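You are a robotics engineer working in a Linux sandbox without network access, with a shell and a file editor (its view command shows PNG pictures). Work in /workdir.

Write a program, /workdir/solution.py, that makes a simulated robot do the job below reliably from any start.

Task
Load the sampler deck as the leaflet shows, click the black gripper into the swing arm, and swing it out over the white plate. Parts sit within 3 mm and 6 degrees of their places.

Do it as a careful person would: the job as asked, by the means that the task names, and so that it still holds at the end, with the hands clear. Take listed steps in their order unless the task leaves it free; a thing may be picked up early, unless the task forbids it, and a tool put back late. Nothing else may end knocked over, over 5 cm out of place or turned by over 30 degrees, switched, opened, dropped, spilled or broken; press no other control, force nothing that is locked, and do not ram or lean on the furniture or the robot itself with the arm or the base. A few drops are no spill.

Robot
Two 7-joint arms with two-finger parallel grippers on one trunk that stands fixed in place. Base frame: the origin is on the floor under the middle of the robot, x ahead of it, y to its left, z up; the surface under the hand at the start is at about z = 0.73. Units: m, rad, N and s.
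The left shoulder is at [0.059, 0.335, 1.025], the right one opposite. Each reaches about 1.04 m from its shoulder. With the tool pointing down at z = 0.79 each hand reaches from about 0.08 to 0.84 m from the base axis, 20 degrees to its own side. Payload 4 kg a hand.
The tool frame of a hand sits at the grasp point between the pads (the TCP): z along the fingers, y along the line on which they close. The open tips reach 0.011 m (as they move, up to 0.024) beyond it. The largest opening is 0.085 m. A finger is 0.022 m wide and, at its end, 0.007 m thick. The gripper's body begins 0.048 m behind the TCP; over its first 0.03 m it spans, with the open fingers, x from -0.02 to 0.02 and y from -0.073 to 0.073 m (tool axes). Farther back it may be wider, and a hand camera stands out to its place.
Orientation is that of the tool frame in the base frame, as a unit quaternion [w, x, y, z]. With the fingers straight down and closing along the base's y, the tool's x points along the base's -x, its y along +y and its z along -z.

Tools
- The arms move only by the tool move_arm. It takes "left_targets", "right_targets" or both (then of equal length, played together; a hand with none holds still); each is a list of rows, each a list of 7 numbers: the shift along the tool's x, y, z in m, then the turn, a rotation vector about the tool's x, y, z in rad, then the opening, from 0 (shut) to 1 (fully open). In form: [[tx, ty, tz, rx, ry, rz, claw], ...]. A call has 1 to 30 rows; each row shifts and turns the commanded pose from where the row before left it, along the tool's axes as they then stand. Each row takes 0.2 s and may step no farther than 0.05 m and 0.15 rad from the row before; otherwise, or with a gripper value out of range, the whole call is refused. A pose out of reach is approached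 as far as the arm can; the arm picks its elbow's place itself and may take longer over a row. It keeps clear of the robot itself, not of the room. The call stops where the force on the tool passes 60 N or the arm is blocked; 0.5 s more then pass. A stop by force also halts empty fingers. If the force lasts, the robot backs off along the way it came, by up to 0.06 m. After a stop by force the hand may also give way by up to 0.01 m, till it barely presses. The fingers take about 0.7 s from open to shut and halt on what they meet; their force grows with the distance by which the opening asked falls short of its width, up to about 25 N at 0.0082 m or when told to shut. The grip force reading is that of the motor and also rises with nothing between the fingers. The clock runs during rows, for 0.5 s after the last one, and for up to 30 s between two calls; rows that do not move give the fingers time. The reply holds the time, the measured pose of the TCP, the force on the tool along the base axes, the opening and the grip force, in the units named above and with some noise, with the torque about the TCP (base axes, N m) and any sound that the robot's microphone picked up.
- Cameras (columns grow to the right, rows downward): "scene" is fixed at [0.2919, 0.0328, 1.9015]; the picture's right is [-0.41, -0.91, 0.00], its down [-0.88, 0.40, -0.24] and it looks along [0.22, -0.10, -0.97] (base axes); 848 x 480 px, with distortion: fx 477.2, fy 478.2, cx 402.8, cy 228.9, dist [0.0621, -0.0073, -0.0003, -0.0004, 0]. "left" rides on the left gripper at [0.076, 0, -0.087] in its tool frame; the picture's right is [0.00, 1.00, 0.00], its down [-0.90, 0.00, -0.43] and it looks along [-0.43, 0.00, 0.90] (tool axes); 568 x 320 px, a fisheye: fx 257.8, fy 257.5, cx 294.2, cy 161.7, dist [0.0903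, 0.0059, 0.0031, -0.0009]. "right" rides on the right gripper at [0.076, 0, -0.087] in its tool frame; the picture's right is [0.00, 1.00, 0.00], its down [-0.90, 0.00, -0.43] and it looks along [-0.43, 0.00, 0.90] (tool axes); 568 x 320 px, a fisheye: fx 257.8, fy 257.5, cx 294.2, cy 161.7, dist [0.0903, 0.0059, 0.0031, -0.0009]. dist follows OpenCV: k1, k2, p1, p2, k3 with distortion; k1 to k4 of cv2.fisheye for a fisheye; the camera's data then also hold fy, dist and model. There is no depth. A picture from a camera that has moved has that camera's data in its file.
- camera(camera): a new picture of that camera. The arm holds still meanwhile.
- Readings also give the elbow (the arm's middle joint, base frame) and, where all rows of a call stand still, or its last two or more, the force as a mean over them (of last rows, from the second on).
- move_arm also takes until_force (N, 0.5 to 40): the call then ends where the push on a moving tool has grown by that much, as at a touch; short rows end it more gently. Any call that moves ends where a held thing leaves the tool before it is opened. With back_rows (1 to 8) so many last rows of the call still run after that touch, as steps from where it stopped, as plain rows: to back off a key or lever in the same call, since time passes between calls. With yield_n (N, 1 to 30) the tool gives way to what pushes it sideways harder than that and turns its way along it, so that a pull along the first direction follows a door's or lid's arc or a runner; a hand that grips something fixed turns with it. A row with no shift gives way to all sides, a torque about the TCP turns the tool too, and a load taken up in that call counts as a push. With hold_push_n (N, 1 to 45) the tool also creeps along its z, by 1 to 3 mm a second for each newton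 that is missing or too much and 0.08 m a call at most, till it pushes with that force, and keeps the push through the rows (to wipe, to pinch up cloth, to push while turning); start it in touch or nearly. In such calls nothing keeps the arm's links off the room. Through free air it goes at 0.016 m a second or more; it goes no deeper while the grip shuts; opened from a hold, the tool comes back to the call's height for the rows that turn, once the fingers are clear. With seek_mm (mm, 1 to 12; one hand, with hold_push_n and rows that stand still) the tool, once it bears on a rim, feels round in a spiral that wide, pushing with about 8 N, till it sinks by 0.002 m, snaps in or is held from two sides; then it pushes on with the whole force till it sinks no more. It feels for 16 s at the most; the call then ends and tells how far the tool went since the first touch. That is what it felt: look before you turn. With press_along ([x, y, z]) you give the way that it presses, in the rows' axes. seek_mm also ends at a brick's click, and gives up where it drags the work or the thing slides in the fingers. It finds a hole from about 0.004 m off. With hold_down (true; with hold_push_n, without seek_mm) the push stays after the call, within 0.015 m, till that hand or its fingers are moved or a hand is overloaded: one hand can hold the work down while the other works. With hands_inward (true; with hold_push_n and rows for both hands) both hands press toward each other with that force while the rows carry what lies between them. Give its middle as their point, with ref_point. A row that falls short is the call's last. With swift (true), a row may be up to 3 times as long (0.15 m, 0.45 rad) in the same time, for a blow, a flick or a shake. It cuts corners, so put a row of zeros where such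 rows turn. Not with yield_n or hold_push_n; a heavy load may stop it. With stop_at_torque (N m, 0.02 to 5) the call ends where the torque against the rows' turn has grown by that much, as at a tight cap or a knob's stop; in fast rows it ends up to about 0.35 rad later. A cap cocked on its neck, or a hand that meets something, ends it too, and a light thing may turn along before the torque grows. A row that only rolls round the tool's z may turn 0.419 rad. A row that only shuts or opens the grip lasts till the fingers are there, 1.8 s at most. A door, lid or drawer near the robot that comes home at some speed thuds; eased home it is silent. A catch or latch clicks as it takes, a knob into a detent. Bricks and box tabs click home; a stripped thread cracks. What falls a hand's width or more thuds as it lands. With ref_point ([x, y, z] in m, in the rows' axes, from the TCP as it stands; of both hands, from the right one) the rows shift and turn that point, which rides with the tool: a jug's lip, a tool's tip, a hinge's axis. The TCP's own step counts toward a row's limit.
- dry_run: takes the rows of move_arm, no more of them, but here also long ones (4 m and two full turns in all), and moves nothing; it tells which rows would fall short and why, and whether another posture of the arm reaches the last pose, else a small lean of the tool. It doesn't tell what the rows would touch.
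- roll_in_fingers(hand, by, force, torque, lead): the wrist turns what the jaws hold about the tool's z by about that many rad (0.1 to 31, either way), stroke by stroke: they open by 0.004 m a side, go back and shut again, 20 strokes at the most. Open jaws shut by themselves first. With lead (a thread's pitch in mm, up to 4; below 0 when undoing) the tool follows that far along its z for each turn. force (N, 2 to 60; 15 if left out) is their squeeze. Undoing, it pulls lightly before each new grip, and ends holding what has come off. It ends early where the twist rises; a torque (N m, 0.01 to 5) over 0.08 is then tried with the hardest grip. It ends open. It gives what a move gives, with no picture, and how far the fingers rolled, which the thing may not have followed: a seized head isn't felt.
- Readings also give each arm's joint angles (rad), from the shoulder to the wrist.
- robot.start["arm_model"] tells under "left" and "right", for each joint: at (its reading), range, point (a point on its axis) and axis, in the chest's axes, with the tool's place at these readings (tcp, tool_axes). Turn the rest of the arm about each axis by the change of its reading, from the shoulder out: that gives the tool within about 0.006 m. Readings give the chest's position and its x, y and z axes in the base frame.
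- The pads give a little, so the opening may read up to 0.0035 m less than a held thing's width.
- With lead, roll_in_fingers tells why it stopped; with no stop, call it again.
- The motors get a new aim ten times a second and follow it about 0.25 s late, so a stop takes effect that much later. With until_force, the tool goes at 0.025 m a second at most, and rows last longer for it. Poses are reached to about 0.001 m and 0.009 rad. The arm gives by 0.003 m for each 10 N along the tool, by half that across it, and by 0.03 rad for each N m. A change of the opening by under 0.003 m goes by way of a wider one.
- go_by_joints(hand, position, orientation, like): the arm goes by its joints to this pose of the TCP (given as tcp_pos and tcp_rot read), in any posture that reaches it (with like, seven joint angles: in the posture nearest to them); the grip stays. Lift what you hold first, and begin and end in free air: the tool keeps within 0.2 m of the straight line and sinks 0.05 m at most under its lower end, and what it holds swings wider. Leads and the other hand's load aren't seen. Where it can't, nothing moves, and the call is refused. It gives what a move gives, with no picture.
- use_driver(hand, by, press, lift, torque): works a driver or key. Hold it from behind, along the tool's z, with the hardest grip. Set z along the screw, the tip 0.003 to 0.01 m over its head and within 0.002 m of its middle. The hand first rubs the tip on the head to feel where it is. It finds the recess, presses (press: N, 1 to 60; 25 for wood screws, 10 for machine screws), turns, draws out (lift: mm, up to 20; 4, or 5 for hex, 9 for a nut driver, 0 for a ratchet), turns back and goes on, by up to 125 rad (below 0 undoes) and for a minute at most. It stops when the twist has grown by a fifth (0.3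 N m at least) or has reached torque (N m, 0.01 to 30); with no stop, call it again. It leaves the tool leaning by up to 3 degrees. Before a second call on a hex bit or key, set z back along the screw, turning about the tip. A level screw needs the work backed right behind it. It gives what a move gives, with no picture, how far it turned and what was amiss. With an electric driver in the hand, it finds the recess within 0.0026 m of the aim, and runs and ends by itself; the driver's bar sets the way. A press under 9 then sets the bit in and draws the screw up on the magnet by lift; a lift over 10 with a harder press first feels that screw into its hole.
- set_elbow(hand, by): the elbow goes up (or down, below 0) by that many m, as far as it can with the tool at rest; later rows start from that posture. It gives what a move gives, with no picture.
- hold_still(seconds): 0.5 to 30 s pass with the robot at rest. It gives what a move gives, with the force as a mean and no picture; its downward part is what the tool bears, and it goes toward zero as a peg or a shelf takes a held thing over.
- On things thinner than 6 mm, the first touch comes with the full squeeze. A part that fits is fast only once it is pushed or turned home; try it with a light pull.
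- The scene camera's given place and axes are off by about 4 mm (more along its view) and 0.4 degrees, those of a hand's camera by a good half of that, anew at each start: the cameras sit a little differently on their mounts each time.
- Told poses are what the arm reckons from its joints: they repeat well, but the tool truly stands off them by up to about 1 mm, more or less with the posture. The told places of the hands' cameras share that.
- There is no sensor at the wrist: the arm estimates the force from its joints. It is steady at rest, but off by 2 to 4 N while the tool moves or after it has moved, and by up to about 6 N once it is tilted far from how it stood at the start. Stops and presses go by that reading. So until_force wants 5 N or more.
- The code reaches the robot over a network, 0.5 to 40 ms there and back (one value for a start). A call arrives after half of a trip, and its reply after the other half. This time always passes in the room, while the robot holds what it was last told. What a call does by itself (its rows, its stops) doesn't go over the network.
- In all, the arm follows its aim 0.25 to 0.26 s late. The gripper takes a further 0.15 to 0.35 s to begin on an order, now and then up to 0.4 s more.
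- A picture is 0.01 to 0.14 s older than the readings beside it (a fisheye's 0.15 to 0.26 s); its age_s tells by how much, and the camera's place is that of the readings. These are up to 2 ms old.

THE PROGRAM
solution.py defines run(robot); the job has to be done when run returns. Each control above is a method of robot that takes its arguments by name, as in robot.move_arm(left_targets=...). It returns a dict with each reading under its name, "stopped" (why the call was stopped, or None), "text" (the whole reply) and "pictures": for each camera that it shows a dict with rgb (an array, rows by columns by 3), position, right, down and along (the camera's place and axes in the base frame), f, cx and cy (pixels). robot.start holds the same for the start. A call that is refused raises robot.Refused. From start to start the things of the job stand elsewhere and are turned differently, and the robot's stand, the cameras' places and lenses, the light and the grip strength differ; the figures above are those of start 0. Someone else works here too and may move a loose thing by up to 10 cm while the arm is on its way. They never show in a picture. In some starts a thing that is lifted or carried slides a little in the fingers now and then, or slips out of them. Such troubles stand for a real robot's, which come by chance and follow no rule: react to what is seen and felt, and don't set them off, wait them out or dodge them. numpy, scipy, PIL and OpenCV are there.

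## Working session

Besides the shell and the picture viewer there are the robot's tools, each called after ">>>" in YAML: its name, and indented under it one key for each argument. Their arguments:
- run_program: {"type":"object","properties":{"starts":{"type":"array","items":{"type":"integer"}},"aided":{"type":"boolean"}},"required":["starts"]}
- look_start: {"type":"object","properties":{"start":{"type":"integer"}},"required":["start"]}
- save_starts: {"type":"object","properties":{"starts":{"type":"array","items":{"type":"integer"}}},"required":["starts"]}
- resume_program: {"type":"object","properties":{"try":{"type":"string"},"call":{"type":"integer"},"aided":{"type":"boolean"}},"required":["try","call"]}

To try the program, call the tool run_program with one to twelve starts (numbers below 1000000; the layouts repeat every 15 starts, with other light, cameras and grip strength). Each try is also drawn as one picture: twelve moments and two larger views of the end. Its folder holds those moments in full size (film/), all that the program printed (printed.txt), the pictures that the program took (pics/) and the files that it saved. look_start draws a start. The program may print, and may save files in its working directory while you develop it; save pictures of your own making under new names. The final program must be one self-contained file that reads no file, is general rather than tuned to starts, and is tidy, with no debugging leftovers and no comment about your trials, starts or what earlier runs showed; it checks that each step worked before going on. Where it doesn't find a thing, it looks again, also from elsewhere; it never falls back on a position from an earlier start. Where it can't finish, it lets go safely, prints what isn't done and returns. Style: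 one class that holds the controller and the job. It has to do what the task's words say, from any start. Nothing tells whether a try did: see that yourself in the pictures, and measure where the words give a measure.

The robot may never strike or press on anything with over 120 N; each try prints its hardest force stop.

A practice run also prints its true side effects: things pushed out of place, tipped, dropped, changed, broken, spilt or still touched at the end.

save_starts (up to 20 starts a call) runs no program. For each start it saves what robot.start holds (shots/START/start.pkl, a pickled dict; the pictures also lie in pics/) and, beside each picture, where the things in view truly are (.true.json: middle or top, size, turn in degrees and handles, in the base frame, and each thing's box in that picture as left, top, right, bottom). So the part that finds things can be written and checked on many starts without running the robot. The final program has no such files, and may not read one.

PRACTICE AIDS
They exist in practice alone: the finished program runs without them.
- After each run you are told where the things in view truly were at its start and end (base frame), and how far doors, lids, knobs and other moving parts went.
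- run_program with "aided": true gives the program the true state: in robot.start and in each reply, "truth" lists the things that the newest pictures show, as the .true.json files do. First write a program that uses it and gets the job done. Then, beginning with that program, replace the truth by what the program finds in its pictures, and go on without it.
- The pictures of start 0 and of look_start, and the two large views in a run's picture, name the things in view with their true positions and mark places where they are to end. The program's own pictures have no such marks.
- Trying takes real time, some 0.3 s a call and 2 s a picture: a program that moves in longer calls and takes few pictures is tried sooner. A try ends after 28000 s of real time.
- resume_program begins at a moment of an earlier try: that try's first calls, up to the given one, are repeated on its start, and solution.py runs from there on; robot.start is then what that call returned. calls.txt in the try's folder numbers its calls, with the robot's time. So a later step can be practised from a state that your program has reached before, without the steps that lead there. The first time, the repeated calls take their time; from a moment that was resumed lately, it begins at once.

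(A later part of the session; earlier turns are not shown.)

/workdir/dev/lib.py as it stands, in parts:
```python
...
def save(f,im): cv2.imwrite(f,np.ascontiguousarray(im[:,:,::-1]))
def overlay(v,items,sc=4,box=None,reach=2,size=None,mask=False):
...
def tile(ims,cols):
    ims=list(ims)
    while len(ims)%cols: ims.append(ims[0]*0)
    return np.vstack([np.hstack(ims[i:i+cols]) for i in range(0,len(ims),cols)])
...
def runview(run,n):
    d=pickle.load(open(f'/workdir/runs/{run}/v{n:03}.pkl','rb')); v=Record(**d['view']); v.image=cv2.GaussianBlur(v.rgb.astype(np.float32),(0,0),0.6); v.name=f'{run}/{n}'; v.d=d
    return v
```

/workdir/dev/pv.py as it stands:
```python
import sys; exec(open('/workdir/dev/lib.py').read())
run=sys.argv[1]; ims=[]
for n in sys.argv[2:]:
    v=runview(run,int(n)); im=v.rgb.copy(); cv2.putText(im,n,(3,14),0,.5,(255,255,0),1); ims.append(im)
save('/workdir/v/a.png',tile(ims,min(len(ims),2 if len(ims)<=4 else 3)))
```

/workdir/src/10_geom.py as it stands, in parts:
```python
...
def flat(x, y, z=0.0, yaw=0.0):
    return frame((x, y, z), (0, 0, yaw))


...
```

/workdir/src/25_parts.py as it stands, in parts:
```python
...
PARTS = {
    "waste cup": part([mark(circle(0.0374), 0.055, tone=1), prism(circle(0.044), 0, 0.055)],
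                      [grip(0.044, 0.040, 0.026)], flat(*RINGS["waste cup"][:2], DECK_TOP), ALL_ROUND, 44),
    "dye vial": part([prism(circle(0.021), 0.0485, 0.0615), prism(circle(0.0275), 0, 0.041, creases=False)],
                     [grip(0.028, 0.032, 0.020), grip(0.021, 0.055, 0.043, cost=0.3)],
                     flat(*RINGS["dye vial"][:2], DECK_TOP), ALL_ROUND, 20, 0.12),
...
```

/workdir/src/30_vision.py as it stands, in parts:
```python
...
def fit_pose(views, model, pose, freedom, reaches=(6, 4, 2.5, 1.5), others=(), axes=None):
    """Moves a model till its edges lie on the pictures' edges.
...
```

>>> run_program:
  starts: [0,1,2,3]
  aided: true

```text
start 0: the program ran to its end; ended at 126 s after 59 calls; force stops 0; side effects: none; picture: runs/013_start0/film.png
truly, at the start (base frame, m): tip rack middle [0.479, 0.197, 0.757], turned 39.0 degrees; tube block middle [0.406, -0.037, 0.745], turned -43.0 degrees; blue trough middle [0.559, 0.398, 0.751], turned -135.0 degrees; orange trough middle [0.64, 0.257, 0.751], turned -64.0 degrees; assay plate middle [0.498, -0.441, 0.739], turned -98.0 degrees; plate cover middle [0.68, -0.322, 0.741], turned -118.0 degrees; dye vial middle [0.72, -0.433, 0.761], turned 23.0 degrees; waste cup middle [0.927, -0.39, 0.757], turned 35.0 degrees; red cryo tube middle [0.885, 0.189, 0.762], turned 45.0 degrees; yellow cryo tube middle [0.837, 0.199, 0.762], turned 163.0 degrees; green cryo tube middle [0.629, 0.152, 0.762], turned -175.0 degrees; purple cryo tube middle [0.669, 0.18, 0.762], turned 117.0 degrees; plate gripper middle [0.463, -0.205, 0.782], turned 50.0 degrees; swing arm middle [0.705, -0.2, 0.849], turned to 0.0 degrees (shut 0.0, open 90.0); roller middle [0.545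, -0.501, 0.742], turned -90.0 degrees; blue fitting middle [0.411, 0.518, 0.736], turned 0.0 degrees
truly, at the end (base frame, m): tip rack middle [0.479, 0.197, 0.757], turned 39.0 degrees; tube block middle [0.406, -0.037, 0.745], turned -43.0 degrees; blue trough middle [0.559, 0.398, 0.751], turned -135.0 degrees; orange trough middle [0.64, 0.257, 0.751], turned -64.0 degrees; assay plate middle [0.498, -0.441, 0.739], turned -98.0 degrees; plate cover middle [0.68, -0.322, 0.741], turned -118.0 degrees; dye vial middle [0.697, -0.019, 0.773], turned 39.0 degrees; waste cup middle [0.697, 0.065, 0.77], turned 65.0 degrees; red cryo tube middle [0.885, 0.189, 0.762], turned 45.0 degrees; yellow cryo tube middle [0.837, 0.199, 0.762], turned 163.0 degrees; green cryo tube middle [0.629, 0.152, 0.762], turned -175.0 degrees; purple cryo tube middle [0.669, 0.18, 0.762], turned 117.0 degrees; plate gripper middle [0.463, -0.205, 0.782], turned 50.0 degrees; roller middle [0.545, -0.543, 0.742], turned -90.0 degrees; roller middle [0.545, -0.585, 0.742], turned -90.0 degrees; roller middle [0.545, -0.501, 0.742], turned -90.0 degrees
truly, parts that move: swing arm turns from 0 (shut) to 90 (open) degrees: 0 at the start, 0 to 0 on the way, 0 at the end
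 ~~~~~~~~~~~~~~~^^^^^^^^^^^^^^^^^
  File "solution.py", line 1030, in find_again
    self.travel(hand, viewpoint(hand, last, 0.34, SIDE[hand] * yaw, lean_x, SIDE[hand] * lean_y))
    ~~~~~~~~~~~^^^^^^^^^^^^^^^^^^^^^^^^^^^^^^^^^^^^^^^^^^^^^^^^^^^^^^^^^^^^^^^^^^^^^^^^^^^^^^^^^^
  File "solution.py", line 921, in travel
    raise Setback("the way was stopped")
<run_path>.Setback: the way was stopped

start 1: the program ran to its end; ended at 100 s after 45 calls; force stops 0; side effects: none; picture: runs/013_start1/film.png
truly, at the start (base frame, m): tip rack middle [0.568, 0.345, 0.757], turned -164.0 degrees; tube block middle [0.638, 0.2, 0.745], turned 90.0 degrees; blue trough middle [0.66, 0.336, 0.751], turned -174.0 degrees; orange trough middle [0.391, 0.046, 0.751], turned 6.0 degrees; assay plate middle [0.667, -0.288, 0.739], turned -89.0 degrees; plate cover middle [0.428, -0.356, 0.741], turned 142.0 degrees; dye vial middle [0.445, -0.114, 0.761], turned 0.0 degrees; waste cup middle [0.786, -0.314, 0.757], turned -100.0 degrees; red cryo tube middle [0.732, 0.382, 0.762], turned 159.0 degrees; yellow cryo tube middle [0.829, 0.224, 0.762], turned -14.0 degrees; green cryo tube middle [0.716, -0.073, 0.762], turned 163.0 degrees; purple cryo tube middle [0.716, 0.092, 0.762], turned -14.0 degrees; plate gripper middle [0.349, -0.14, 0.782], turned -140.0 degrees; swing arm middle [0.655, -0.15, 0.849], turned to 0.0 degrees (shut 0.0, open 90.0); cryo tube stand middle [0.74, 0.275, 0.742], turned -90.0 degrees; blue fitting middle [0.361, 0.568, 0.736], turned 0.0 degrees
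truly, at the end (base frame, m): tip rack middle [0.568, 0.345, 0.757], turned -164.0 degrees; tube block middle [0.638, 0.2, 0.745], turned 90.0 degrees; blue trough middle [0.66, 0.336, 0.751], turned -174.0 degrees; orange trough middle [0.391, 0.046, 0.751], turned 6.0 degrees; assay plate middle [0.667, -0.288, 0.739], turned -89.0 degrees; plate cover middle [0.428, -0.356, 0.741], turned 142.0 degrees; dye vial middle [0.445, -0.114, 0.761], turned 0.0 degrees; waste cup middle [0.646, 0.115, 0.77], turned -56.0 degrees; red cryo tube middle [0.732, 0.382, 0.762], turned 159.0 degrees; yellow cryo tube middle [0.829, 0.224, 0.762], turned -14.0 degrees; green cryo tube middle [0.716, -0.073, 0.762], turned 163.0 degrees; purple cryo tube middle [0.716, 0.092, 0.762], turned -14.0 degrees; plate gripper middle [0.349, -0.14, 0.782], turned -140.0 degrees; roller middle [0.495, -0.535, 0.742], turned -90.0 degrees; roller middle [0.495, -0.493, 0.742], turned -90.0 degrees; roller middle [0.495, -0.451, 0.742], turned -90.0 degrees
truly, parts that move: swing arm turns from 0 (shut) to 90 (open) degrees: 0 at the start, 0 to 0 on the way, 0 at the end
 ~~~~~~~~~~~~~~~^^^^^^^^^^^^^^^^^
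  File "solution.py", line 1030, in find_again
    self.travel(hand, viewpoint(hand, last, 0.34, SIDE[hand] * yaw, lean_x, SIDE[hand] * lean_y))
    ~~~~~~~~~~~^^^^^^^^^^^^^^^^^^^^^^^^^^^^^^^^^^^^^^^^^^^^^^^^^^^^^^^^^^^^^^^^^^^^^^^^^^^^^^^^^^
  File "solution.py", line 921, in travel
    raise Setback("the way was stopped")
<run_path>.Setback: the way was stopped

start 2: the program ran to its end; ended at 109 s after 50 calls; force stops 0; side effects: none; picture: runs/013_start2/film.png
truly, at the start (base frame, m): tip rack middle [0.372, -0.026, 0.757], turned -58.0 degrees; tube block middle [0.45, 0.284, 0.745], turned -14.0 degrees; blue trough middle [0.624, 0.201, 0.751], turned 94.0 degrees; orange trough middle [0.359, 0.107, 0.751], turned 99.0 degrees; assay plate middle [0.569, -0.402, 0.739], turned -155.0 degrees; plate cover middle [0.717, -0.366, 0.741], turned 117.0 degrees; dye vial middle [0.601, -0.27, 0.761], turned -124.0 degrees; waste cup middle [0.878, -0.356, 0.757], turned -150.0 degrees; red cryo tube middle [0.619, 0.263, 0.762], turned -170.0 degrees; yellow cryo tube middle [0.669, 0.288, 0.762], turned 115.0 degrees; green cryo tube middle [0.797, 0.355, 0.762], turned -89.0 degrees; purple cryo tube middle [0.447, 0.149, 0.762], turned 66.0 degrees; plate gripper middle [0.468, -0.243, 0.782], turned -142.0 degrees; swing arm middle [0.655, -0.2, 0.849], turned to 0.0 degrees (shut 0.0, open 90.0)
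truly, at the end (base frame, m): tip rack middle [0.372, -0.026, 0.757], turned -58.0 degrees; tube block middle [0.45, 0.284, 0.745], turned -14.0 degrees; blue trough middle [0.624, 0.201, 0.751], turned 94.0 degrees; orange trough middle [0.359, 0.107, 0.751], turned 99.0 degrees; assay plate middle [0.569, -0.402, 0.739], turned -155.0 degrees; plate cover middle [0.717, -0.366, 0.741], turned 117.0 degrees; dye vial middle [0.601, -0.27, 0.761], turned -124.0 degrees; waste cup middle [0.647, 0.065, 0.77], turned 165.0 degrees; red cryo tube middle [0.619, 0.263, 0.762], turned -170.0 degrees; yellow cryo tube middle [0.669, 0.288, 0.762], turned 115.0 degrees; green cryo tube middle [0.797, 0.355, 0.762], turned -89.0 degrees; purple cryo tube middle [0.447, 0.149, 0.762], turned 66.0 degrees; plate gripper middle [0.468, -0.243, 0.782], turned -142.0 degrees; swing arm middle [0.655, -0.2, 0.849], turned to 0.0 degrees (shut 0.0, open 90.0); green fitting middle [0.398, 0.53, 0.736], turned 0.0 degrees; blue fitting middle [0.361, 0.518, 0.736], turned 0.0 degrees
truly, parts that move: swing arm turns from 0 (shut) to 90 (open) degrees: 0 at the start, 0 to 0 on the way, 0 at the end
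e 1143, in run
    try: d.run()
         ~~~~~^^
  File "solution.py", line 1088, in run
    self.install(name)
    ~~~~~~~~~~~~^^^^^^
  File "solution.py", line 1054, in install
    self.find_again(name, plan.hand)
    ~~~~~~~~~~~~~~~^^^^^^^^^^^^^^^^^
  File "solution.py", line 1035, in find_again
    raise Unfinished(f"the {name} was not found")
<run_path>.Unfinished: the dye vial was not found

start 3: the program ran to its end; ended at 135 s after 70 calls; force stops 0; side effects: none; picture: runs/013_start3/film.png
truly, at the start (base frame, m): tip rack middle [0.593, 0.283, 0.757], turned 85.0 degrees; tube block middle [0.651, 0.162, 0.745], turned 85.0 degrees; blue trough middle [0.429, 0.201, 0.751], turned 178.0 degrees; orange trough middle [0.699, 0.284, 0.751], turned -148.0 degrees; assay plate middle [0.632, -0.296, 0.739], turned -106.0 degrees; plate cover middle [0.822, -0.362, 0.741], turned -64.0 degrees; dye vial middle [0.645, -0.416, 0.761], turned -13.0 degrees; waste cup middle [0.836, -0.457, 0.757], turned 95.0 degrees; red cryo tube middle [0.457, 0.339, 0.762], turned 52.0 degrees; yellow cryo tube middle [0.93, 0.173, 0.762], turned -180.0 degrees; green cryo tube middle [0.435, 0.094, 0.762], turned 50.0 degrees; purple cryo tube middle [0.51, 0.319, 0.762], turned 100.0 degrees; plate gripper middle [0.428, -0.054, 0.782], turned -101.0 degrees; swing arm middle [0.705, -0.2, 0.849], turned to 0.0 degrees (shut 0.0, open 90.0); cryo tube stand middle [0.79, 0.225, 0.742], turned -90.0 degrees; roller middle [0.545, -0.501, 0.742], turned -90.0 degrees
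truly, at the end (base frame, m): tip rack middle [0.593, 0.283, 0.757], turned 85.0 degrees; tube block middle [0.607, 0.061, 0.765], turned 77.0 degrees; blue trough middle [0.429, 0.201, 0.751], turned 178.0 degrees; orange trough middle [0.699, 0.284, 0.751], turned -148.0 degrees; assay plate middle [0.632, -0.296, 0.739], turned -106.0 degrees; plate cover middle [0.822, -0.362, 0.741], turned -64.0 degrees; dye vial middle [0.698, -0.02, 0.773], turned 33.0 degrees; waste cup middle [0.697, 0.064, 0.77], turned 155.0 degrees; red cryo tube middle [0.457, 0.339, 0.762], turned 52.0 degrees; yellow cryo tube middle [0.93, 0.173, 0.762], turned -180.0 degrees; purple cryo tube middle [0.51, 0.319, 0.762], turned 100.0 degrees; plate gripper middle [0.428, -0.054, 0.782], turned -101.0 degrees; swing arm middle [0.705, -0.2, 0.849], turned to 0.0 degrees (shut 0.0, open 90.0); roller middle [0.545, -0.543, 0.742], turned -90.0 degrees; roller middle [0.545, -0.585, 0.742], turned -90.0 degrees; roller middle [0.545, -0.501, 0.742], turned -90.0 degrees
truly, parts that move: swing arm turns from 0 (shut) to 90 (open) degrees: 0 at the start, 0 to 0 on the way, 0 at the end
 ~~~~~~~~~~~~~~~^^^^^^^^^^^^^^^^^
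  File "solution.py", line 1030, in find_again
    self.travel(hand, viewpoint(hand, last, 0.34, SIDE[hand] * yaw, lean_x, SIDE[hand] * lean_y))
    ~~~~~~~~~~~^^^^^^^^^^^^^^^^^^^^^^^^^^^^^^^^^^^^^^^^^^^^^^^^^^^^^^^^^^^^^^^^^^^^^^^^^^^^^^^^^^
  File "solution.py", line 921, in travel
    raise Setback("the way was stopped")
<run_path>.Setback: the way was stopped
```

```bash
cd /workdir; for s in 0 1 2 3; do echo "--- $s"; grep -v '^  \|^Trace\|^$' runs/013_start$s/log.txt | cut -c1-300; done; cut -c1-220 runs/013_start0/joints.txt | grep move_arm | tail -28
```

```text
--- 0
[25 33s] ===== waste cup right w 0.044 turn 0 lean 38 cost 1.8 [60.0, 60.0]
[28 61s] take v17 [-0.3, 0.3, 0.0] [0.0, 0.0, 0.0] agr 0.90 m -1.00 n84 TRUE-est [0, 0, 0] tilt 0
[31 67s] grip F[-1.7, 0.1, 0.1] op0.0437 g24.7
[32 67s] held v18 [-0.1, 0.8, -0.1] [0.0, 0.0, 0.0] agr 0.76 m 0.76 n34 TRUE-est [1, -1, 0] tilt 0
[35 77s] held v19 [-0.3, 0.3, -0.2] [0.0, 0.0, 0.0] agr 0.71 m 0.71 n33 TRUE-est [0, -1, 1] tilt 0
[35 77s] align [0.4, -0.2, 0.5, 0.2, -0.0, -0.7] reg [0.7, 0.7, 0.7] [0.0, -0.1, -0.1]
[37 80s] seat [-0.3, 0.0, 0.4, 0.3, 4.8, 0.1] F[-2.2, -1.5, 4.7] op0.0437 g24.8
[40 85s] inspect v20 [-0.4, 0.5, 1.2] [0.4, -0.0, -0.0] agr 0.92 m 0.92 n84 TRUE-est [0, 0, -1] tilt 0
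[40 85s] inspect v20 [-0.2, 0.3, 0.0] [0.0, 0.0, -0.0] agr 0.86 m 0.86 n84 TRUE-est [0, 0, 1] tilt 0
[40 85s] ===== dye vial right w 0.028 turn 0 lean 10 cost 0.9 [44.0, 44.0]
[42 92s] take v21 [0.7, 0.2, 0.0] [0.0, 0.0, 0.0] agr 0.47 m -1.00 n78 TRUE-est [0, 1, 0] tilt 0
[45 98s] grip F[-1.0, -1.0, 0.0] op0.0276 g25.0
[46 98s] held v22 [-0.1, 0.8, -0.3] [0.0, 0.0, 0.0] agr 0.43 m 0.36 n48 TRUE-est [1, 0, 0] tilt 1
[49 105s] held v23 [0.1, 0.1, 0.0] [-0.0, -0.1, -0.0] agr 0.60 m 0.51 n48 TRUE-est [0, -1, 0] tilt 0
[49 105s] align [-0.1, -0.0, 0.3, -0.0, -4.7, -2.3] reg [-0.0, -0.2, -0.2] [0.2, -0.2, -0.1]
[51 108s] seat [0.6, 0.6, 0.1, 0.0, 3.3, -0.2] F[-2.4, -0.8, 1.8] op0.0276 g24.7
[54 112s] inspect v24 [-0.2, -1.7, -1.2] [-1.8, 0.4, -0.0] agr 0.67 m 0.46 n79 TRUE-est [0, 2, 1] tilt 0
[54 112s] inspect v24 [0.6, 0.5, 0.0] [0.0, 0.0, -0.0] agr 0.56 m 0.39 n78 TRUE-est [-1, 1, 0] tilt 0
[54 112s] ===== tube block left w 0.034 turn 0 lean 0 cost 1.0 [50.0, 50.0]
[56 116s]     move_arm ['left hand out of reach, approached as far as the arm can: row 16 (row 16: joint 1 at its end (1 is at the shoulder); short by 0.012 m and 0.052 rad)']
[56 120s] note tube block the way was stopped
[59 124s]     move_arm ['left hand out of reach, approached as far as the arm can: row 9 (row 9: joint 1 at its end (1 is at the shoulder); short by 0.002 m and 0.052 rad)']
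[59 126s] ^^^^^^^^^^^^^^^^^^^^^^^^^^^
<run_path>.Setback: the way was stopped
During handling of the above exception, another exception occurred:
<run_path>.Setback: the way was stopped
--- 1
[25 32s] ===== waste cup right w 0.044 turn 0 lean 20 cost 1.0 [60.0, 60.0]
[28 60s] take v17 [-0.2, -0.5, 0.0] [0.0, 0.0, 0.0] agr 0.93 m -1.00 n48 TRUE-est [1, 0, 0] tilt 0
[31 66s] grip F[-0.1, 3.2, -0.6] op0.0432 g20.8
[32 66s] held v18 [-0.4, 0.5, -0.4] [-0.0, 0.1, -0.0] agr 0.64 m 0.64 n62 TRUE-est [0, 1, 0] tilt 0
[35 72s] held v19 [0.2, 0.0, -0.1] [-0.0, 0.2, -0.0] agr 0.77 m 0.77 n57 TRUE-est [-1, 1, 0] tilt 0
[35 72s] align [0.7, -0.5, 1.8, -0.7, -7.5, -1.9] reg [0.2, 0.5, -0.5] [0.1, -0.0, -0.0]
[37 74s] seat [-0.3, 0.4, -0.2, -0.1, -0.3, -5.9] F[1.4, 2.5, 4.8] op0.0432 g20.7
[40 79s] inspect v20 [-0.3, 0.0, 1.1] [0.0, -0.1, 0.0] agr 0.90 m 0.90 n48 TRUE-est [0, -1, -1] tilt 0
[40 79s] inspect v20 [-0.5, -0.0, 0.0] [0.0, 0.0, 0.0] agr 0.85 m 0.85 n48 TRUE-est [0, -1, 1] tilt 0
[40 79s] ===== dye vial left w 0.028 turn 0 lean 10 cost 1.0 [44.0, 44.0]
[42 87s]     move_arm ['left hand out of reach, approached as far as the arm can: row 20 (row 20: joint 1 at its end (1 is at the shoulder); short by 0.019 m and 0.087 rad)']
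[42 93s] note dye vial the way was stopped
[44 95s]     move_arm ['left hand out of reach, approached as far as the arm can: row 4 (row 4: joint 1 at its end (1 is at the shoulder); short by 0.008 m and 0.017 rad)']
[45 96s]     move_arm ['left hand out of reach, approached as far as the arm can: row 18 (row 18: joint 1 at its end (1 is at the shoulder); short by 0.002 m and 0.052 rad)']
[45 100s] ^^^^^^^^^^^^^^^^^^^^^^^^^^^
<run_path>.Setback: the way was stopped
During handling of the above exception, another exception occurred:
<run_path>.Setback: the way was stopped
--- 2
[25 33s] ===== waste cup right w 0.044 turn 0 lean 30 cost 1.3 [60.0, 60.0]
[28 62s] take v17 [-0.6, -0.0, 0.0] [0.0, 0.0, 0.0] agr 0.90 m -1.00 n48 TRUE-est [1, 1, 0] tilt 0
[31 68s] grip F[-1.0, 0.0, 0.5] op0.0423 g20.1
[32 68s] held v18 [0.0, 0.4, -0.1] [0.0, 0.0, 0.0] agr 0.64 m 0.64 n31 TRUE-est [1, 0, 0] tilt 0
[35 77s] held v19 [-0.2, 0.1, -0.4] [0.0, 0.0, 0.0] agr 0.64 m 0.64 n31 TRUE-est [1, 0, 0] tilt 0
[35 77s] align [0.3, 0.2, 2.1, -1.4, 0.1, 5.3] reg [1.5, 0.4, -0.4] [0.0, 0.1, -0.1]
[37 80s] seat [0.7, -0.1, -0.4, -2.1, -2.8, 3.0] F[-1.1, -0.2, 2.6] op0.0423 g20.2
[40 85s] inspect v20 [-0.1, 0.2, 0.9] [-0.1, -0.0, 0.0] agr 0.84 m 0.84 n48 TRUE-est [0, 0, 0] tilt 0
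[40 85s] inspect v20 [-0.0, 0.2, 0.0] [0.0, 0.0, -0.0] agr 0.82 m 0.82 n48 TRUE-est [0, 0, 1] tilt 0
[40 85s] ===== dye vial right w 0.028 turn 0 lean 20 cost 1.1 [44.0, 44.0]
[42 94s] take v21 [0.7, -0.2, 0.0] [0.0, 0.0, 0.0] agr 0.82 m -1.00 n81 TRUE-est [0, 1, 0] tilt 0
[42 94s] note dye vial it is not where it was
[50 109s] note dye vial again 0.0
[50 109s] Traceback (most recent call last):
<run_path>.Setback: it is not where it was
During handling of the above exception, another exception occurred:
<run_path>.Unfinished: the dye vial was not found
--- 3
[25 31s] ===== waste cup right w 0.044 turn 0 lean 20 cost 1.1 [60.0, 60.0]
[28 60s] take v17 [-0.1, 0.0, 0.0] [0.0, 0.0, 0.0] agr 0.81 m -1.00 n48 TRUE-est [0, 0, 0] tilt 0
[31 66s] grip F[0.8, -1.0, 2.1] op0.0431 g39.5
[32 66s] held v18 [0.4, 0.4, -0.4] [0.0, 0.0, 0.0] agr 0.64 m 0.64 n57 TRUE-est [0, -1, -1] tilt 0
[35 73s] held v19 [-0.3, 0.1, -0.2] [-0.0, 0.1, -0.0] agr 0.80 m 0.80 n58 TRUE-est [0, 0, 1] tilt 0
[35 73s] align [-1.3, -0.9, -0.0, 0.4, -1.0, -4.1] reg [-0.0, 0.5, -0.1] [0.1, -0.0, 0.0]
[37 76s] seat [0.3, -0.3, 0.1, 1.5, 0.4, -0.2] F[-1.3, -2.0, 2.8] op0.0431 g39.2
[40 80s] inspect v20 [0.2, -0.4, 0.5] [0.2, 0.1, 0.0] agr 0.91 m 0.91 n48 TRUE-est [0, 0, 0] tilt 0
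[40 80s] inspect v20 [0.2, -0.5, 0.0] [0.0, 0.0, 0.0] agr 0.90 m 0.90 n48 TRUE-est [0, 0, 1] tilt 0
[40 80s] ===== dye vial right w 0.028 turn 0 lean 10 cost 0.9 [44.0, 44.0]
[42 87s] take v21 [0.5, 0.3, 0.0] [0.0, 0.0, 0.0] agr 0.55 m -1.00 n78 TRUE-est [0, 0, 0] tilt 0
[45 93s] grip F[-1.3, -2.3, 0.5] op0.0279 g40.1
[46 93s] held v22 [0.8, 0.6, 0.1] [0.0, -0.0, 0.0] agr 0.52 m 0.44 n42 TRUE-est [-1, -1, 1] tilt 0
[49 100s] held v23 [-0.0, -0.2, 0.0] [-0.0, -0.0, -0.0] agr 0.58 m 0.49 n45 TRUE-est [0, -1, 1] tilt 0
[49 100s] align [1.4, 0.4, -0.2, -0.1, -7.2, -2.5] reg [-0.3, -0.0, 0.3] [0.1, -0.1, -0.1]
[51 103s] seat [0.7, 0.5, 0.8, 8.4, 4.1, -1.8] F[-1.4, -1.5, 4.8] op0.0279 g40.0
[54 107s] inspect v24 [1.2, 0.7, 1.4] [0.0, 0.1, 0.0] agr 0.63 m 0.44 n78 TRUE-est [0, 0, -1] tilt 0
[54 107s] inspect v24 [0.8, 0.4, 0.0] [0.0, 0.0, 0.0] agr 0.58 m 0.40 n78 TRUE-est [0, 0, 0] tilt 0
[54 107s] ===== tube block left w 0.034 turn 0 lean 10 cost 1.5 [50.0, 50.0]
[57 115s] take v25 [-0.0, -0.1, 0.0] [0.0, 0.0, -0.2] agr 0.85 m -1.00 n142 TRUE-est [1, 1, 0] tilt 0
[60 121s] grip F[-1.2, 1.2, 4.3] op0.034 g40.0
[61 121s] held v26 [-1.5, 0.7, 0.9] [0.0, -0.1, 0.0] agr 0.63 m 0.63 n131 TRUE-est [1, -1, 0] tilt 0
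[63 122s]     move_arm ['left hand out of reach, approached as far as the arm can: row 5 (row 5: joint 1 at its end (1 is at the shoulder); short by 0.004 m and 0.0 rad)']
[63 124s] note tube block the way was stopped
[70 133s]     move_arm ['left hand out of reach, approached as far as the arm can: row 8 (row 8: joint 1 at its end (1 is at the shoulder); short by 0.001 m and 0.105 rad)']
[70 135s] ^^^^^^^^^^^^^^^^^^^^^^^^^^^
<run_path>.Setback: the way was stopped
During handling of the above exception, another exception occurred:
<run_path>.Setback: the way was stopped
20 move_arm [0.5912, 0.0914, 0.9993] [2.969, -0.668, 2.002, 1.576, 1.045, 1.114, -1.208] [0.3153, 0.3599, 1.3589] [0.5916, -0.3884, 0.9992] [-0.67, 0.396, -0.716, 1.731, 0.367, 0.688, -0.183] [0.1799, -0.434, 1.4152]
23 move_arm [0.4018, 0.0919, 0.9989] [2.838, -0.309, 1.782, 2.026, 0.845, 0.976, -1.48] [0.1803, 0.354, 1.4279] [0.4005, -0.389, 1.0001] [-1.121, -0.145, -0.716, 2.213, -0.424, 0.674, 0.677] [0.0259, -0.2751, 1.4409]
26 move_arm [0.3783, 0.5497, 1.0008] [1.621, -0.946, 1.307, 1.766, 0.901, 1.658, -0.363] [0.087, 0.667, 1.276] [0.4006, -0.3888, 1.0] [-1.119, -0.145, -0.716, 2.213, -0.424, 0.674, 0.675] [0.0259, -0.2751, 1.4409]
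27 move_arm [0.3786, 0.5493, 1.0004] [1.625, -0.942, 1.311, 1.77, 0.902, 1.658, -0.368] [0.0881, 0.666, 1.2769] [0.8753, -0.3931, 0.8352] [-0.223, 1.051, -0.284, 1.08, 0.405, 0.393, -0.162] [0.4139, -0.416, 1.2361]
29 move_arm [0.3786, 0.5493, 1.0004] [1.625, -0.942, 1.311, 1.77, 0.902, 1.658, -0.368] [0.0881, 0.666, 1.2769] [0.8843, -0.3902, 0.8241] [-0.218, 1.086, -0.288, 1.042, 0.401, 0.391, -0.159] [0.4208, -0.416, 1.2231]
30 move_arm [0.3786, 0.5493, 1.0004] [1.625, -0.942, 1.311, 1.77, 0.902, 1.658, -0.368] [0.0881, 0.666, 1.2769] [0.9186, -0.3905, 0.7802] [-0.194, 1.232, -0.295, 0.852, 0.4, 0.426, -0.122] [0.4478, -0.4119, 1.166]
31 move_arm [0.3786, 0.5493, 1.0004] [1.625, -0.942, 1.311, 1.77, 0.902, 1.658, -0.368] [0.0881, 0.666, 1.2769] [0.9184, -0.3907, 0.7807] [-0.194, 1.23, -0.293, 0.853, 0.4, 0.426, -0.122] [0.448, -0.4119, 1.1671]
33 move_arm [0.3786, 0.5493, 1.0004] [1.625, -0.942, 1.311, 1.77, 0.902, 1.658, -0.368] [0.0881, 0.666, 1.2769] [0.9182, -0.3909, 0.8005] [-0.206, 1.206, -0.326, 0.853, 0.435, 0.459, -0.14] [0.4431, -0.4159, 1.1769]
34 move_arm [0.3788, 0.5493, 1.0003] [1.625, -0.942, 1.311, 1.77, 0.902, 1.658, -0.368] [0.0881, 0.666, 1.2769] [0.6885, 0.0608, 0.8106] [0.534, 0.916, -0.058, 1.464, 0.586, 0.12, -0.593] [0.3499, -0.165, 1.2821]
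36 move_arm [0.3788, 0.5493, 1.0003] [1.625, -0.942, 1.311, 1.77, 0.902, 1.658, -0.368] [0.0881, 0.666, 1.2769] [0.6898, 0.0604, 0.8035] [0.539, 0.929, -0.047, 1.463, 0.585, 0.105, -0.595] [0.3519, -0.162, 1.277]
37 move_arm [0.3787, 0.5493, 1.0003] [1.625, -0.942, 1.311, 1.77, 0.902, 1.658, -0.368] [0.0881, 0.666, 1.2769] [0.6886, 0.0606, 0.7925] [0.56, 0.944, -0.012, 1.471, 0.578, 0.072, -0.607] [0.352, -0.153, 1.2708]
38 move_arm [0.3788, 0.5493, 1.0003] [1.625, -0.942, 1.311, 1.77, 0.902, 1.658, -0.368] [0.0881, 0.666, 1.2769] [0.6888, 0.0607, 0.7908] [0.562, 0.948, -0.009, 1.471, 0.578, 0.066, -0.609] [0.3522, -0.1519, 1.2701]
39 move_arm [0.3788, 0.5493, 1.0003] [1.625, -0.942, 1.311, 1.77, 0.902, 1.658, -0.368] [0.0881, 0.666, 1.2769] [0.6504, 0.0391, 0.8463] [0.564, 0.78, -0.012, 1.632, 0.567, 0.077, -0.602] [0.313, -0.1761, 1.3241]
41 move_arm [0.3789, 0.5495, 1.0001] [1.625, -0.942, 1.311, 1.77, 0.904, 1.658, -0.367] [0.0881, 0.666, 1.2769] [0.7082, -0.4371, 0.845] [-0.421, 0.951, -0.49, 1.121, 0.386, 0.998, 0.23] [0.3688, -0.475, 1.2711]
43 move_arm [0.379, 0.5494, 1.0001] [1.625, -0.942, 1.312, 1.77, 0.904, 1.658, -0.367] [0.0881, 0.666, 1.2769] [0.7091, -0.4364, 0.8302] [-0.41, 0.963, -0.473, 1.145, 0.396, 0.955, 0.209] [0.373, -0.4729, 1.268]
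44 move_arm [0.379, 0.5494, 1.0002] [1.625, -0.942, 1.312, 1.77, 0.902, 1.658, -0.367] [0.0881, 0.666, 1.2769] [0.718, -0.4342, 0.7753] [-0.394, 1.052, -0.449, 1.138, 0.408, 0.871, 0.208] [0.3939, -0.4759, 1.236]
45 move_arm [0.379, 0.5494, 1.0002] [1.625, -0.942, 1.312, 1.77, 0.902, 1.658, -0.367] [0.0881, 0.666, 1.2769] [0.7181, -0.4343, 0.7758] [-0.394, 1.054, -0.45, 1.129, 0.405, 0.881, 0.209] [0.394, -0.4763, 1.2349]
47 move_arm [0.379, 0.5494, 1.0002] [1.625, -0.942, 1.312, 1.768, 0.902, 1.658, -0.367] [0.0881, 0.666, 1.2769] [0.7176, -0.4346, 0.7947] [-0.407, 1.033, -0.48, 1.121, 0.421, 0.922, 0.201] [0.388, -0.4779, 1.243]
48 move_arm [0.3787, 0.5494, 1.0004] [1.625, -0.941, 1.311, 1.77, 0.902, 1.658, -0.367] [0.0881, 0.666, 1.2769] [0.6945, -0.021, 0.8063] [0.276, 1.093, -0.463, 0.925, 0.469, 1.031, -0.155] [0.4201, -0.2351, 1.221]
50 move_arm [0.3787, 0.5495, 1.0004] [1.625, -0.942, 1.311, 1.77, 0.902, 1.658, -0.367] [0.0881, 0.666, 1.2769] [0.6948, -0.0217, 0.7987] [0.276, 1.103, -0.459, 0.927, 0.469, 1.023, -0.155] [0.422, -0.234, 1.2169]
51 move_arm [0.3787, 0.5495, 1.0004] [1.625, -0.941, 1.311, 1.77, 0.902, 1.658, -0.367] [0.0881, 0.666, 1.2769] [0.695, -0.0204, 0.7877] [0.279, 1.117, -0.452, 0.932, 0.473, 1.002, -0.161] [0.4242, -0.2321, 1.2122]
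52 move_arm [0.3787, 0.5495, 1.0004] [1.625, -0.941, 1.311, 1.77, 0.902, 1.658, -0.367] [0.0881, 0.666, 1.2769] [0.6947, -0.0206, 0.7864] [0.276, 1.122, -0.457, 0.925, 0.468, 1.009, -0.154] [0.4251, -0.2331, 1.21]
53 move_arm [0.3787, 0.5494, 1.0004] [1.625, -0.941, 1.311, 1.77, 0.902, 1.658, -0.367] [0.0881, 0.666, 1.2769] [0.6842, -0.0264, 0.8551] [0.258, 1.019, -0.492, 0.929, 0.456, 1.112, -0.148] [0.4059, -0.245, 1.2481]
55 move_arm [0.3787, 0.5494, 1.0004] [1.625, -0.941, 1.311, 1.77, 0.902, 1.658, -0.367] [0.0879, 0.6651, 1.2781] [0.3796, -0.5496, 1.001] [-0.955, 0.265, -0.447, 1.731, 0.126, 1.168, 0.476] [0.1171, -0.4211, 1.4319]
56 move_arm [0.4032, 0.0386, 0.8527] [3.065, -1.183, 1.593, 1.798, 1.19, 1.466, 0.323] [0.4469, 0.3479, 1.1901] [0.3798, -0.5493, 1.001] [-0.953, 0.265, -0.447, 1.731, 0.126, 1.166, 0.475] [0.1171, -0.4211, 1.4319]
57 move_arm [0.403, 0.0393, 0.8531] [3.06, -1.183, 1.592, 1.801, 1.19, 1.464, 0.319] [0.4471, 0.3502, 1.1901] [0.3798, -0.5493, 1.001] [-0.955, 0.265, -0.447, 1.731, 0.126, 1.168, 0.475] [0.1171, -0.4211, 1.4319]
58 move_arm [0.4032, 0.0393, 0.923] [3.047, -1.077, 1.504, 1.712, 1.07, 1.56, 0.384] [0.427, 0.3531, 1.2298] [0.3798, -0.5493, 1.001] [-0.955, 0.265, -0.447, 1.731, 0.126, 1.168, 0.475] [0.1171, -0.4211, 1.4319]
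59 move_arm [0.3893, 0.0388, 0.9431] [3.063, -0.757, 1.677, 1.897, 1.045, 1.286, -0.778] [0.3449, 0.3401, 1.335] [0.3801, -0.5492, 1.001] [-0.953, 0.265, -0.447, 1.731, 0.126, 1.168, 0.475] [0.1179, -0.421, 1.4319]
```

```bash
cd /workdir && for s in 0 2 3; do echo $s; grep move_arm runs/013_start$s/joints.txt | head -10 | python3 -c "
import sys,re
for l in sys.stdin:
    g=[eval(x) for x in re.findall(r'\[.*?\]',l)]
    f=lambda v:' '.join('%5.2f'%x for x in v)
    print(l.split()[0],'L',f(g[0]),'|',f(g[1]),'  R',f(g[3]),'|',f(g[4]))
"; done; python dev/pv.py 013_start2 21 22 23 24
```

```text
0
1 L  0.55  0.09  0.92 |  0.25  0.52 -0.16  1.66 -0.15  0.72  1.29   R  0.54 -0.21  0.94 |  0.43  0.48  0.06  1.60  0.26  1.02 -1.19
2 L  0.55  0.09  0.92 |  0.25  0.52 -0.16  1.66 -0.15  0.72  1.29   R  0.55 -0.21  0.92 |  0.62  0.54  0.30  1.63  0.20  0.93 -2.06
5 L  0.55  0.09  0.92 |  1.14  0.81  0.97  1.42 -0.37  1.13 -1.80   R  0.55 -0.20  0.92 | -0.44  0.62 -0.84  1.73  0.35  0.76  1.09
8 L  0.40  0.31  1.00 |  1.19 -0.28  0.88  2.28  0.55  0.69 -0.66   R  0.40 -0.17  1.00 |  0.12  0.00 -0.52  2.13  0.41  0.69 -0.91
11 L  0.59  0.31  1.00 |  2.44 -0.43  2.17  1.78  0.63  0.74 -0.54   R  0.59 -0.17  1.00 |  0.07  0.40 -0.43  1.66  0.50  0.77 -0.74
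14 L  0.71  0.31  0.99 |  2.65 -0.60  2.37  1.59  0.84  0.60 -0.65   R  0.71 -0.17  0.99 |  0.12  0.58 -0.34  1.46  0.69  0.64 -0.81
17 L  0.72  0.09  0.99 |  3.06 -0.81  2.15  1.38  1.26  1.00 -1.18   R  0.71 -0.39  0.99 | -0.48  0.57 -0.56  1.55  0.52  0.51 -0.29
20 L  0.59  0.09  1.00 |  2.97 -0.67  2.00  1.58  1.04  1.11 -1.21   R  0.59 -0.39  1.00 | -0.67  0.40 -0.72  1.73  0.37  0.69 -0.18
23 L  0.40  0.09  1.00 |  2.84 -0.31  1.78  2.03  0.84  0.98 -1.48   R  0.40 -0.39  1.00 | -1.12 -0.14 -0.72  2.21 -0.42  0.67  0.68
26 L  0.38  0.55  1.00 |  1.62 -0.95  1.31  1.77  0.90  1.66 -0.36   R  0.40 -0.39  1.00 | -1.12 -0.14 -0.72  2.21 -0.42  0.67  0.68
2
1 L  0.50  0.09  0.92 |  0.20  0.45 -0.27  1.80 -0.08  0.64  1.20   R  0.48 -0.22  0.96 |  0.18  0.39 -0.35  1.74  0.44  1.05 -1.41
2 L  0.50  0.09  0.92 |  0.20  0.45 -0.27  1.80 -0.08  0.64  1.20   R  0.50 -0.21  0.92 |  0.38  0.46 -0.12  1.76  0.46  0.95 -2.34
5 L  0.50  0.09  0.92 |  1.18  0.70  0.86  1.55 -0.23  1.06 -1.92   R  0.50 -0.21  0.92 | -0.67  0.70 -1.21  1.89  0.68  0.79  0.76
8 L  0.36  0.31  1.00 |  1.24 -0.44  0.73  2.35  0.69  0.84 -0.91   R  0.36 -0.17  1.00 | -0.53 -0.19 -1.08  2.19  0.10  0.67 -0.64
11 L  0.55  0.31  1.00 |  2.21 -0.42  1.87  1.92  0.74  0.77 -0.69   R  0.55 -0.17  1.00 | -0.31  0.47 -1.05  1.77  0.86  0.92 -1.08
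14 L  0.67  0.31  0.99 |  2.49 -0.58  2.14  1.75  1.05  0.62 -0.87   R  0.67 -0.17  0.99 | -0.18  0.62 -0.87  1.61  1.13  0.80 -1.18
17 L  0.67  0.09  0.99 |  3.06 -0.70  2.19  1.52  1.21  0.94 -1.26   R  0.67 -0.39  0.99 | -0.80  0.65 -1.06  1.69  1.01  0.65 -0.69
20 L  0.55  0.09  1.00 |  2.98 -0.56  2.05  1.70  0.97  1.04 -1.26   R  0.54 -0.39  1.00 | -1.07  0.51 -1.29  1.86  0.77  0.79 -0.54
23 L  0.36  0.09  1.00 |  2.80 -0.15  1.76  2.10  0.68  0.90 -1.43   R  0.36 -0.39  1.00 | -2.04  0.52 -2.17  2.30  0.68  0.80 -0.50
26 L  0.38  0.55  1.00 |  1.64 -1.01  1.24  1.77  0.94  1.72 -0.42   R  0.36 -0.39  1.00 | -2.04  0.52 -2.17  2.30  0.68  0.80 -0.50
3
1 L  0.55  0.08  0.92 |  0.08  0.57 -0.43  1.63  0.10  0.72  1.08   R  0.54 -0.21  0.94 |  0.52  0.50  0.19  1.58  0.18  1.02 -1.13
2 L  0.55  0.08  0.92 |  0.08  0.57 -0.43  1.63  0.10  0.72  1.08   R  0.55 -0.22  0.92 |  0.70  0.56  0.45  1.62  0.09  0.92 -1.95
5 L  0.55  0.09  0.92 |  0.98  0.73  0.67  1.39 -0.14  1.10 -1.97   R  0.55 -0.21  0.92 | -0.38  0.58 -0.72  1.72  0.23  0.74  1.21
8 L  0.41  0.31  1.00 |  0.76 -0.17  0.58  2.25  0.28  0.62 -0.37   R  0.41 -0.17  1.00 |  0.25  0.01 -0.38  2.12  0.41  0.69 -0.91
11 L  0.60  0.31  1.00 |  0.53  0.34  0.65  1.76 -0.35  0.68  0.26   R  0.60 -0.17  1.00 |  0.16  0.39 -0.30  1.64  0.42  0.75 -0.67
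14 L  0.72  0.31  0.99 |  0.36  0.54  0.50  1.56 -0.52  0.53  0.37   R  0.72 -0.17  0.99 |  0.19  0.58 -0.20  1.45  0.54  0.59 -0.70
17 L  0.72  0.09  0.99 |  0.86  0.71  0.74  1.34 -0.39  0.67 -0.15   R  0.72 -0.39  0.99 | -0.41  0.56 -0.43  1.52  0.35  0.50 -0.15
20 L  0.60  0.09  1.00 |  1.06  0.54  0.83  1.54 -0.31  0.81 -0.22   R  0.60 -0.39  1.00 | -0.53  0.37 -0.52  1.72  0.23  0.68 -0.06
23 L  0.41  0.09  1.00 |  1.84  0.22  1.20  2.01  0.09  0.70 -0.73   R  0.41 -0.39  1.00 | -0.95 -0.11 -0.60  2.20 -0.35  0.64  0.59
26 L  0.38  0.55  1.00 |  1.56 -0.71  1.53  1.77  0.72  1.44 -0.16   R  0.41 -0.39  1.00 | -0.95 -0.11 -0.60  2.20 -0.34  0.64  0.59
```

View /workdir/v/a.png

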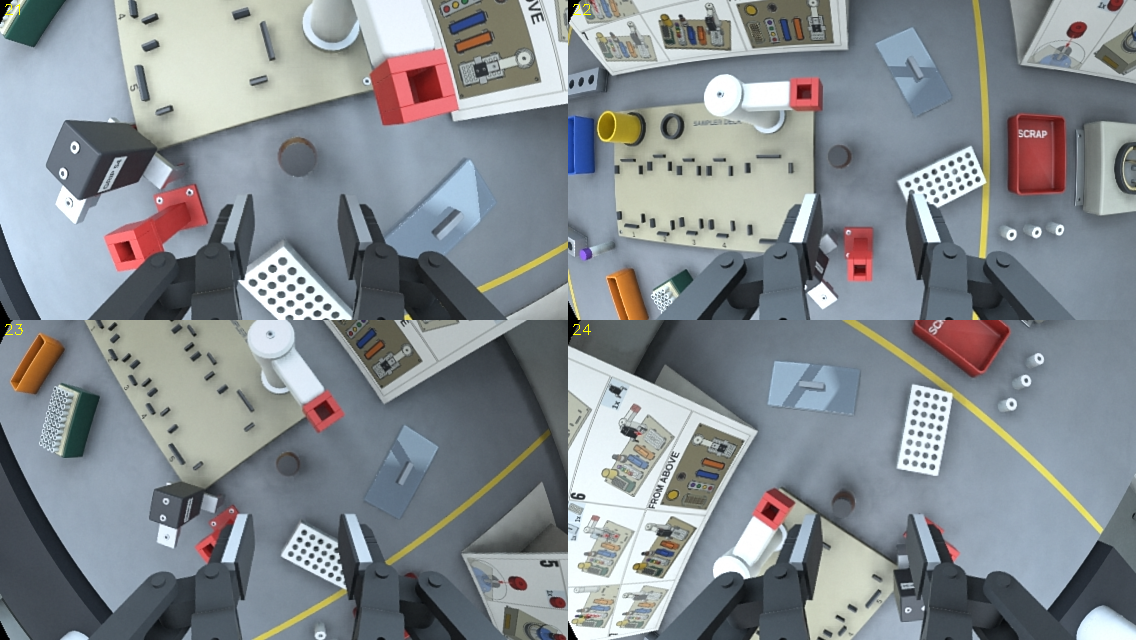

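```bash
cd /workdir && cat > /tmp/a.py <<'E'
exec(open('/workdir/dev/lib.py').read())
ims=[]
for run,n in (('013_start0',21),('013_start0',22),('013_start0',24),('013_start3',21),('013_start3',24),('013_start2',21),('013_start0',35-15),('013_start3',26)):
    v=runview(run,n); P=PARTS['dye vial']; t=v.d['truth']['dye vial']; pose=flat(*t['centre'][:2],t['foot_top_z'][0])
    f=fit_pose([v],P.model,pose,(.002,.002,0,0,0,0)); v.name='%d %.2f'%(n,f.agreement)
    ims.append(overlay(v,[(P.model,f.pose)],size=370))
save('/workdir/v/a.png',tile(ims,4))
E
python /tmp/a.py
```

```text
(no output)
```

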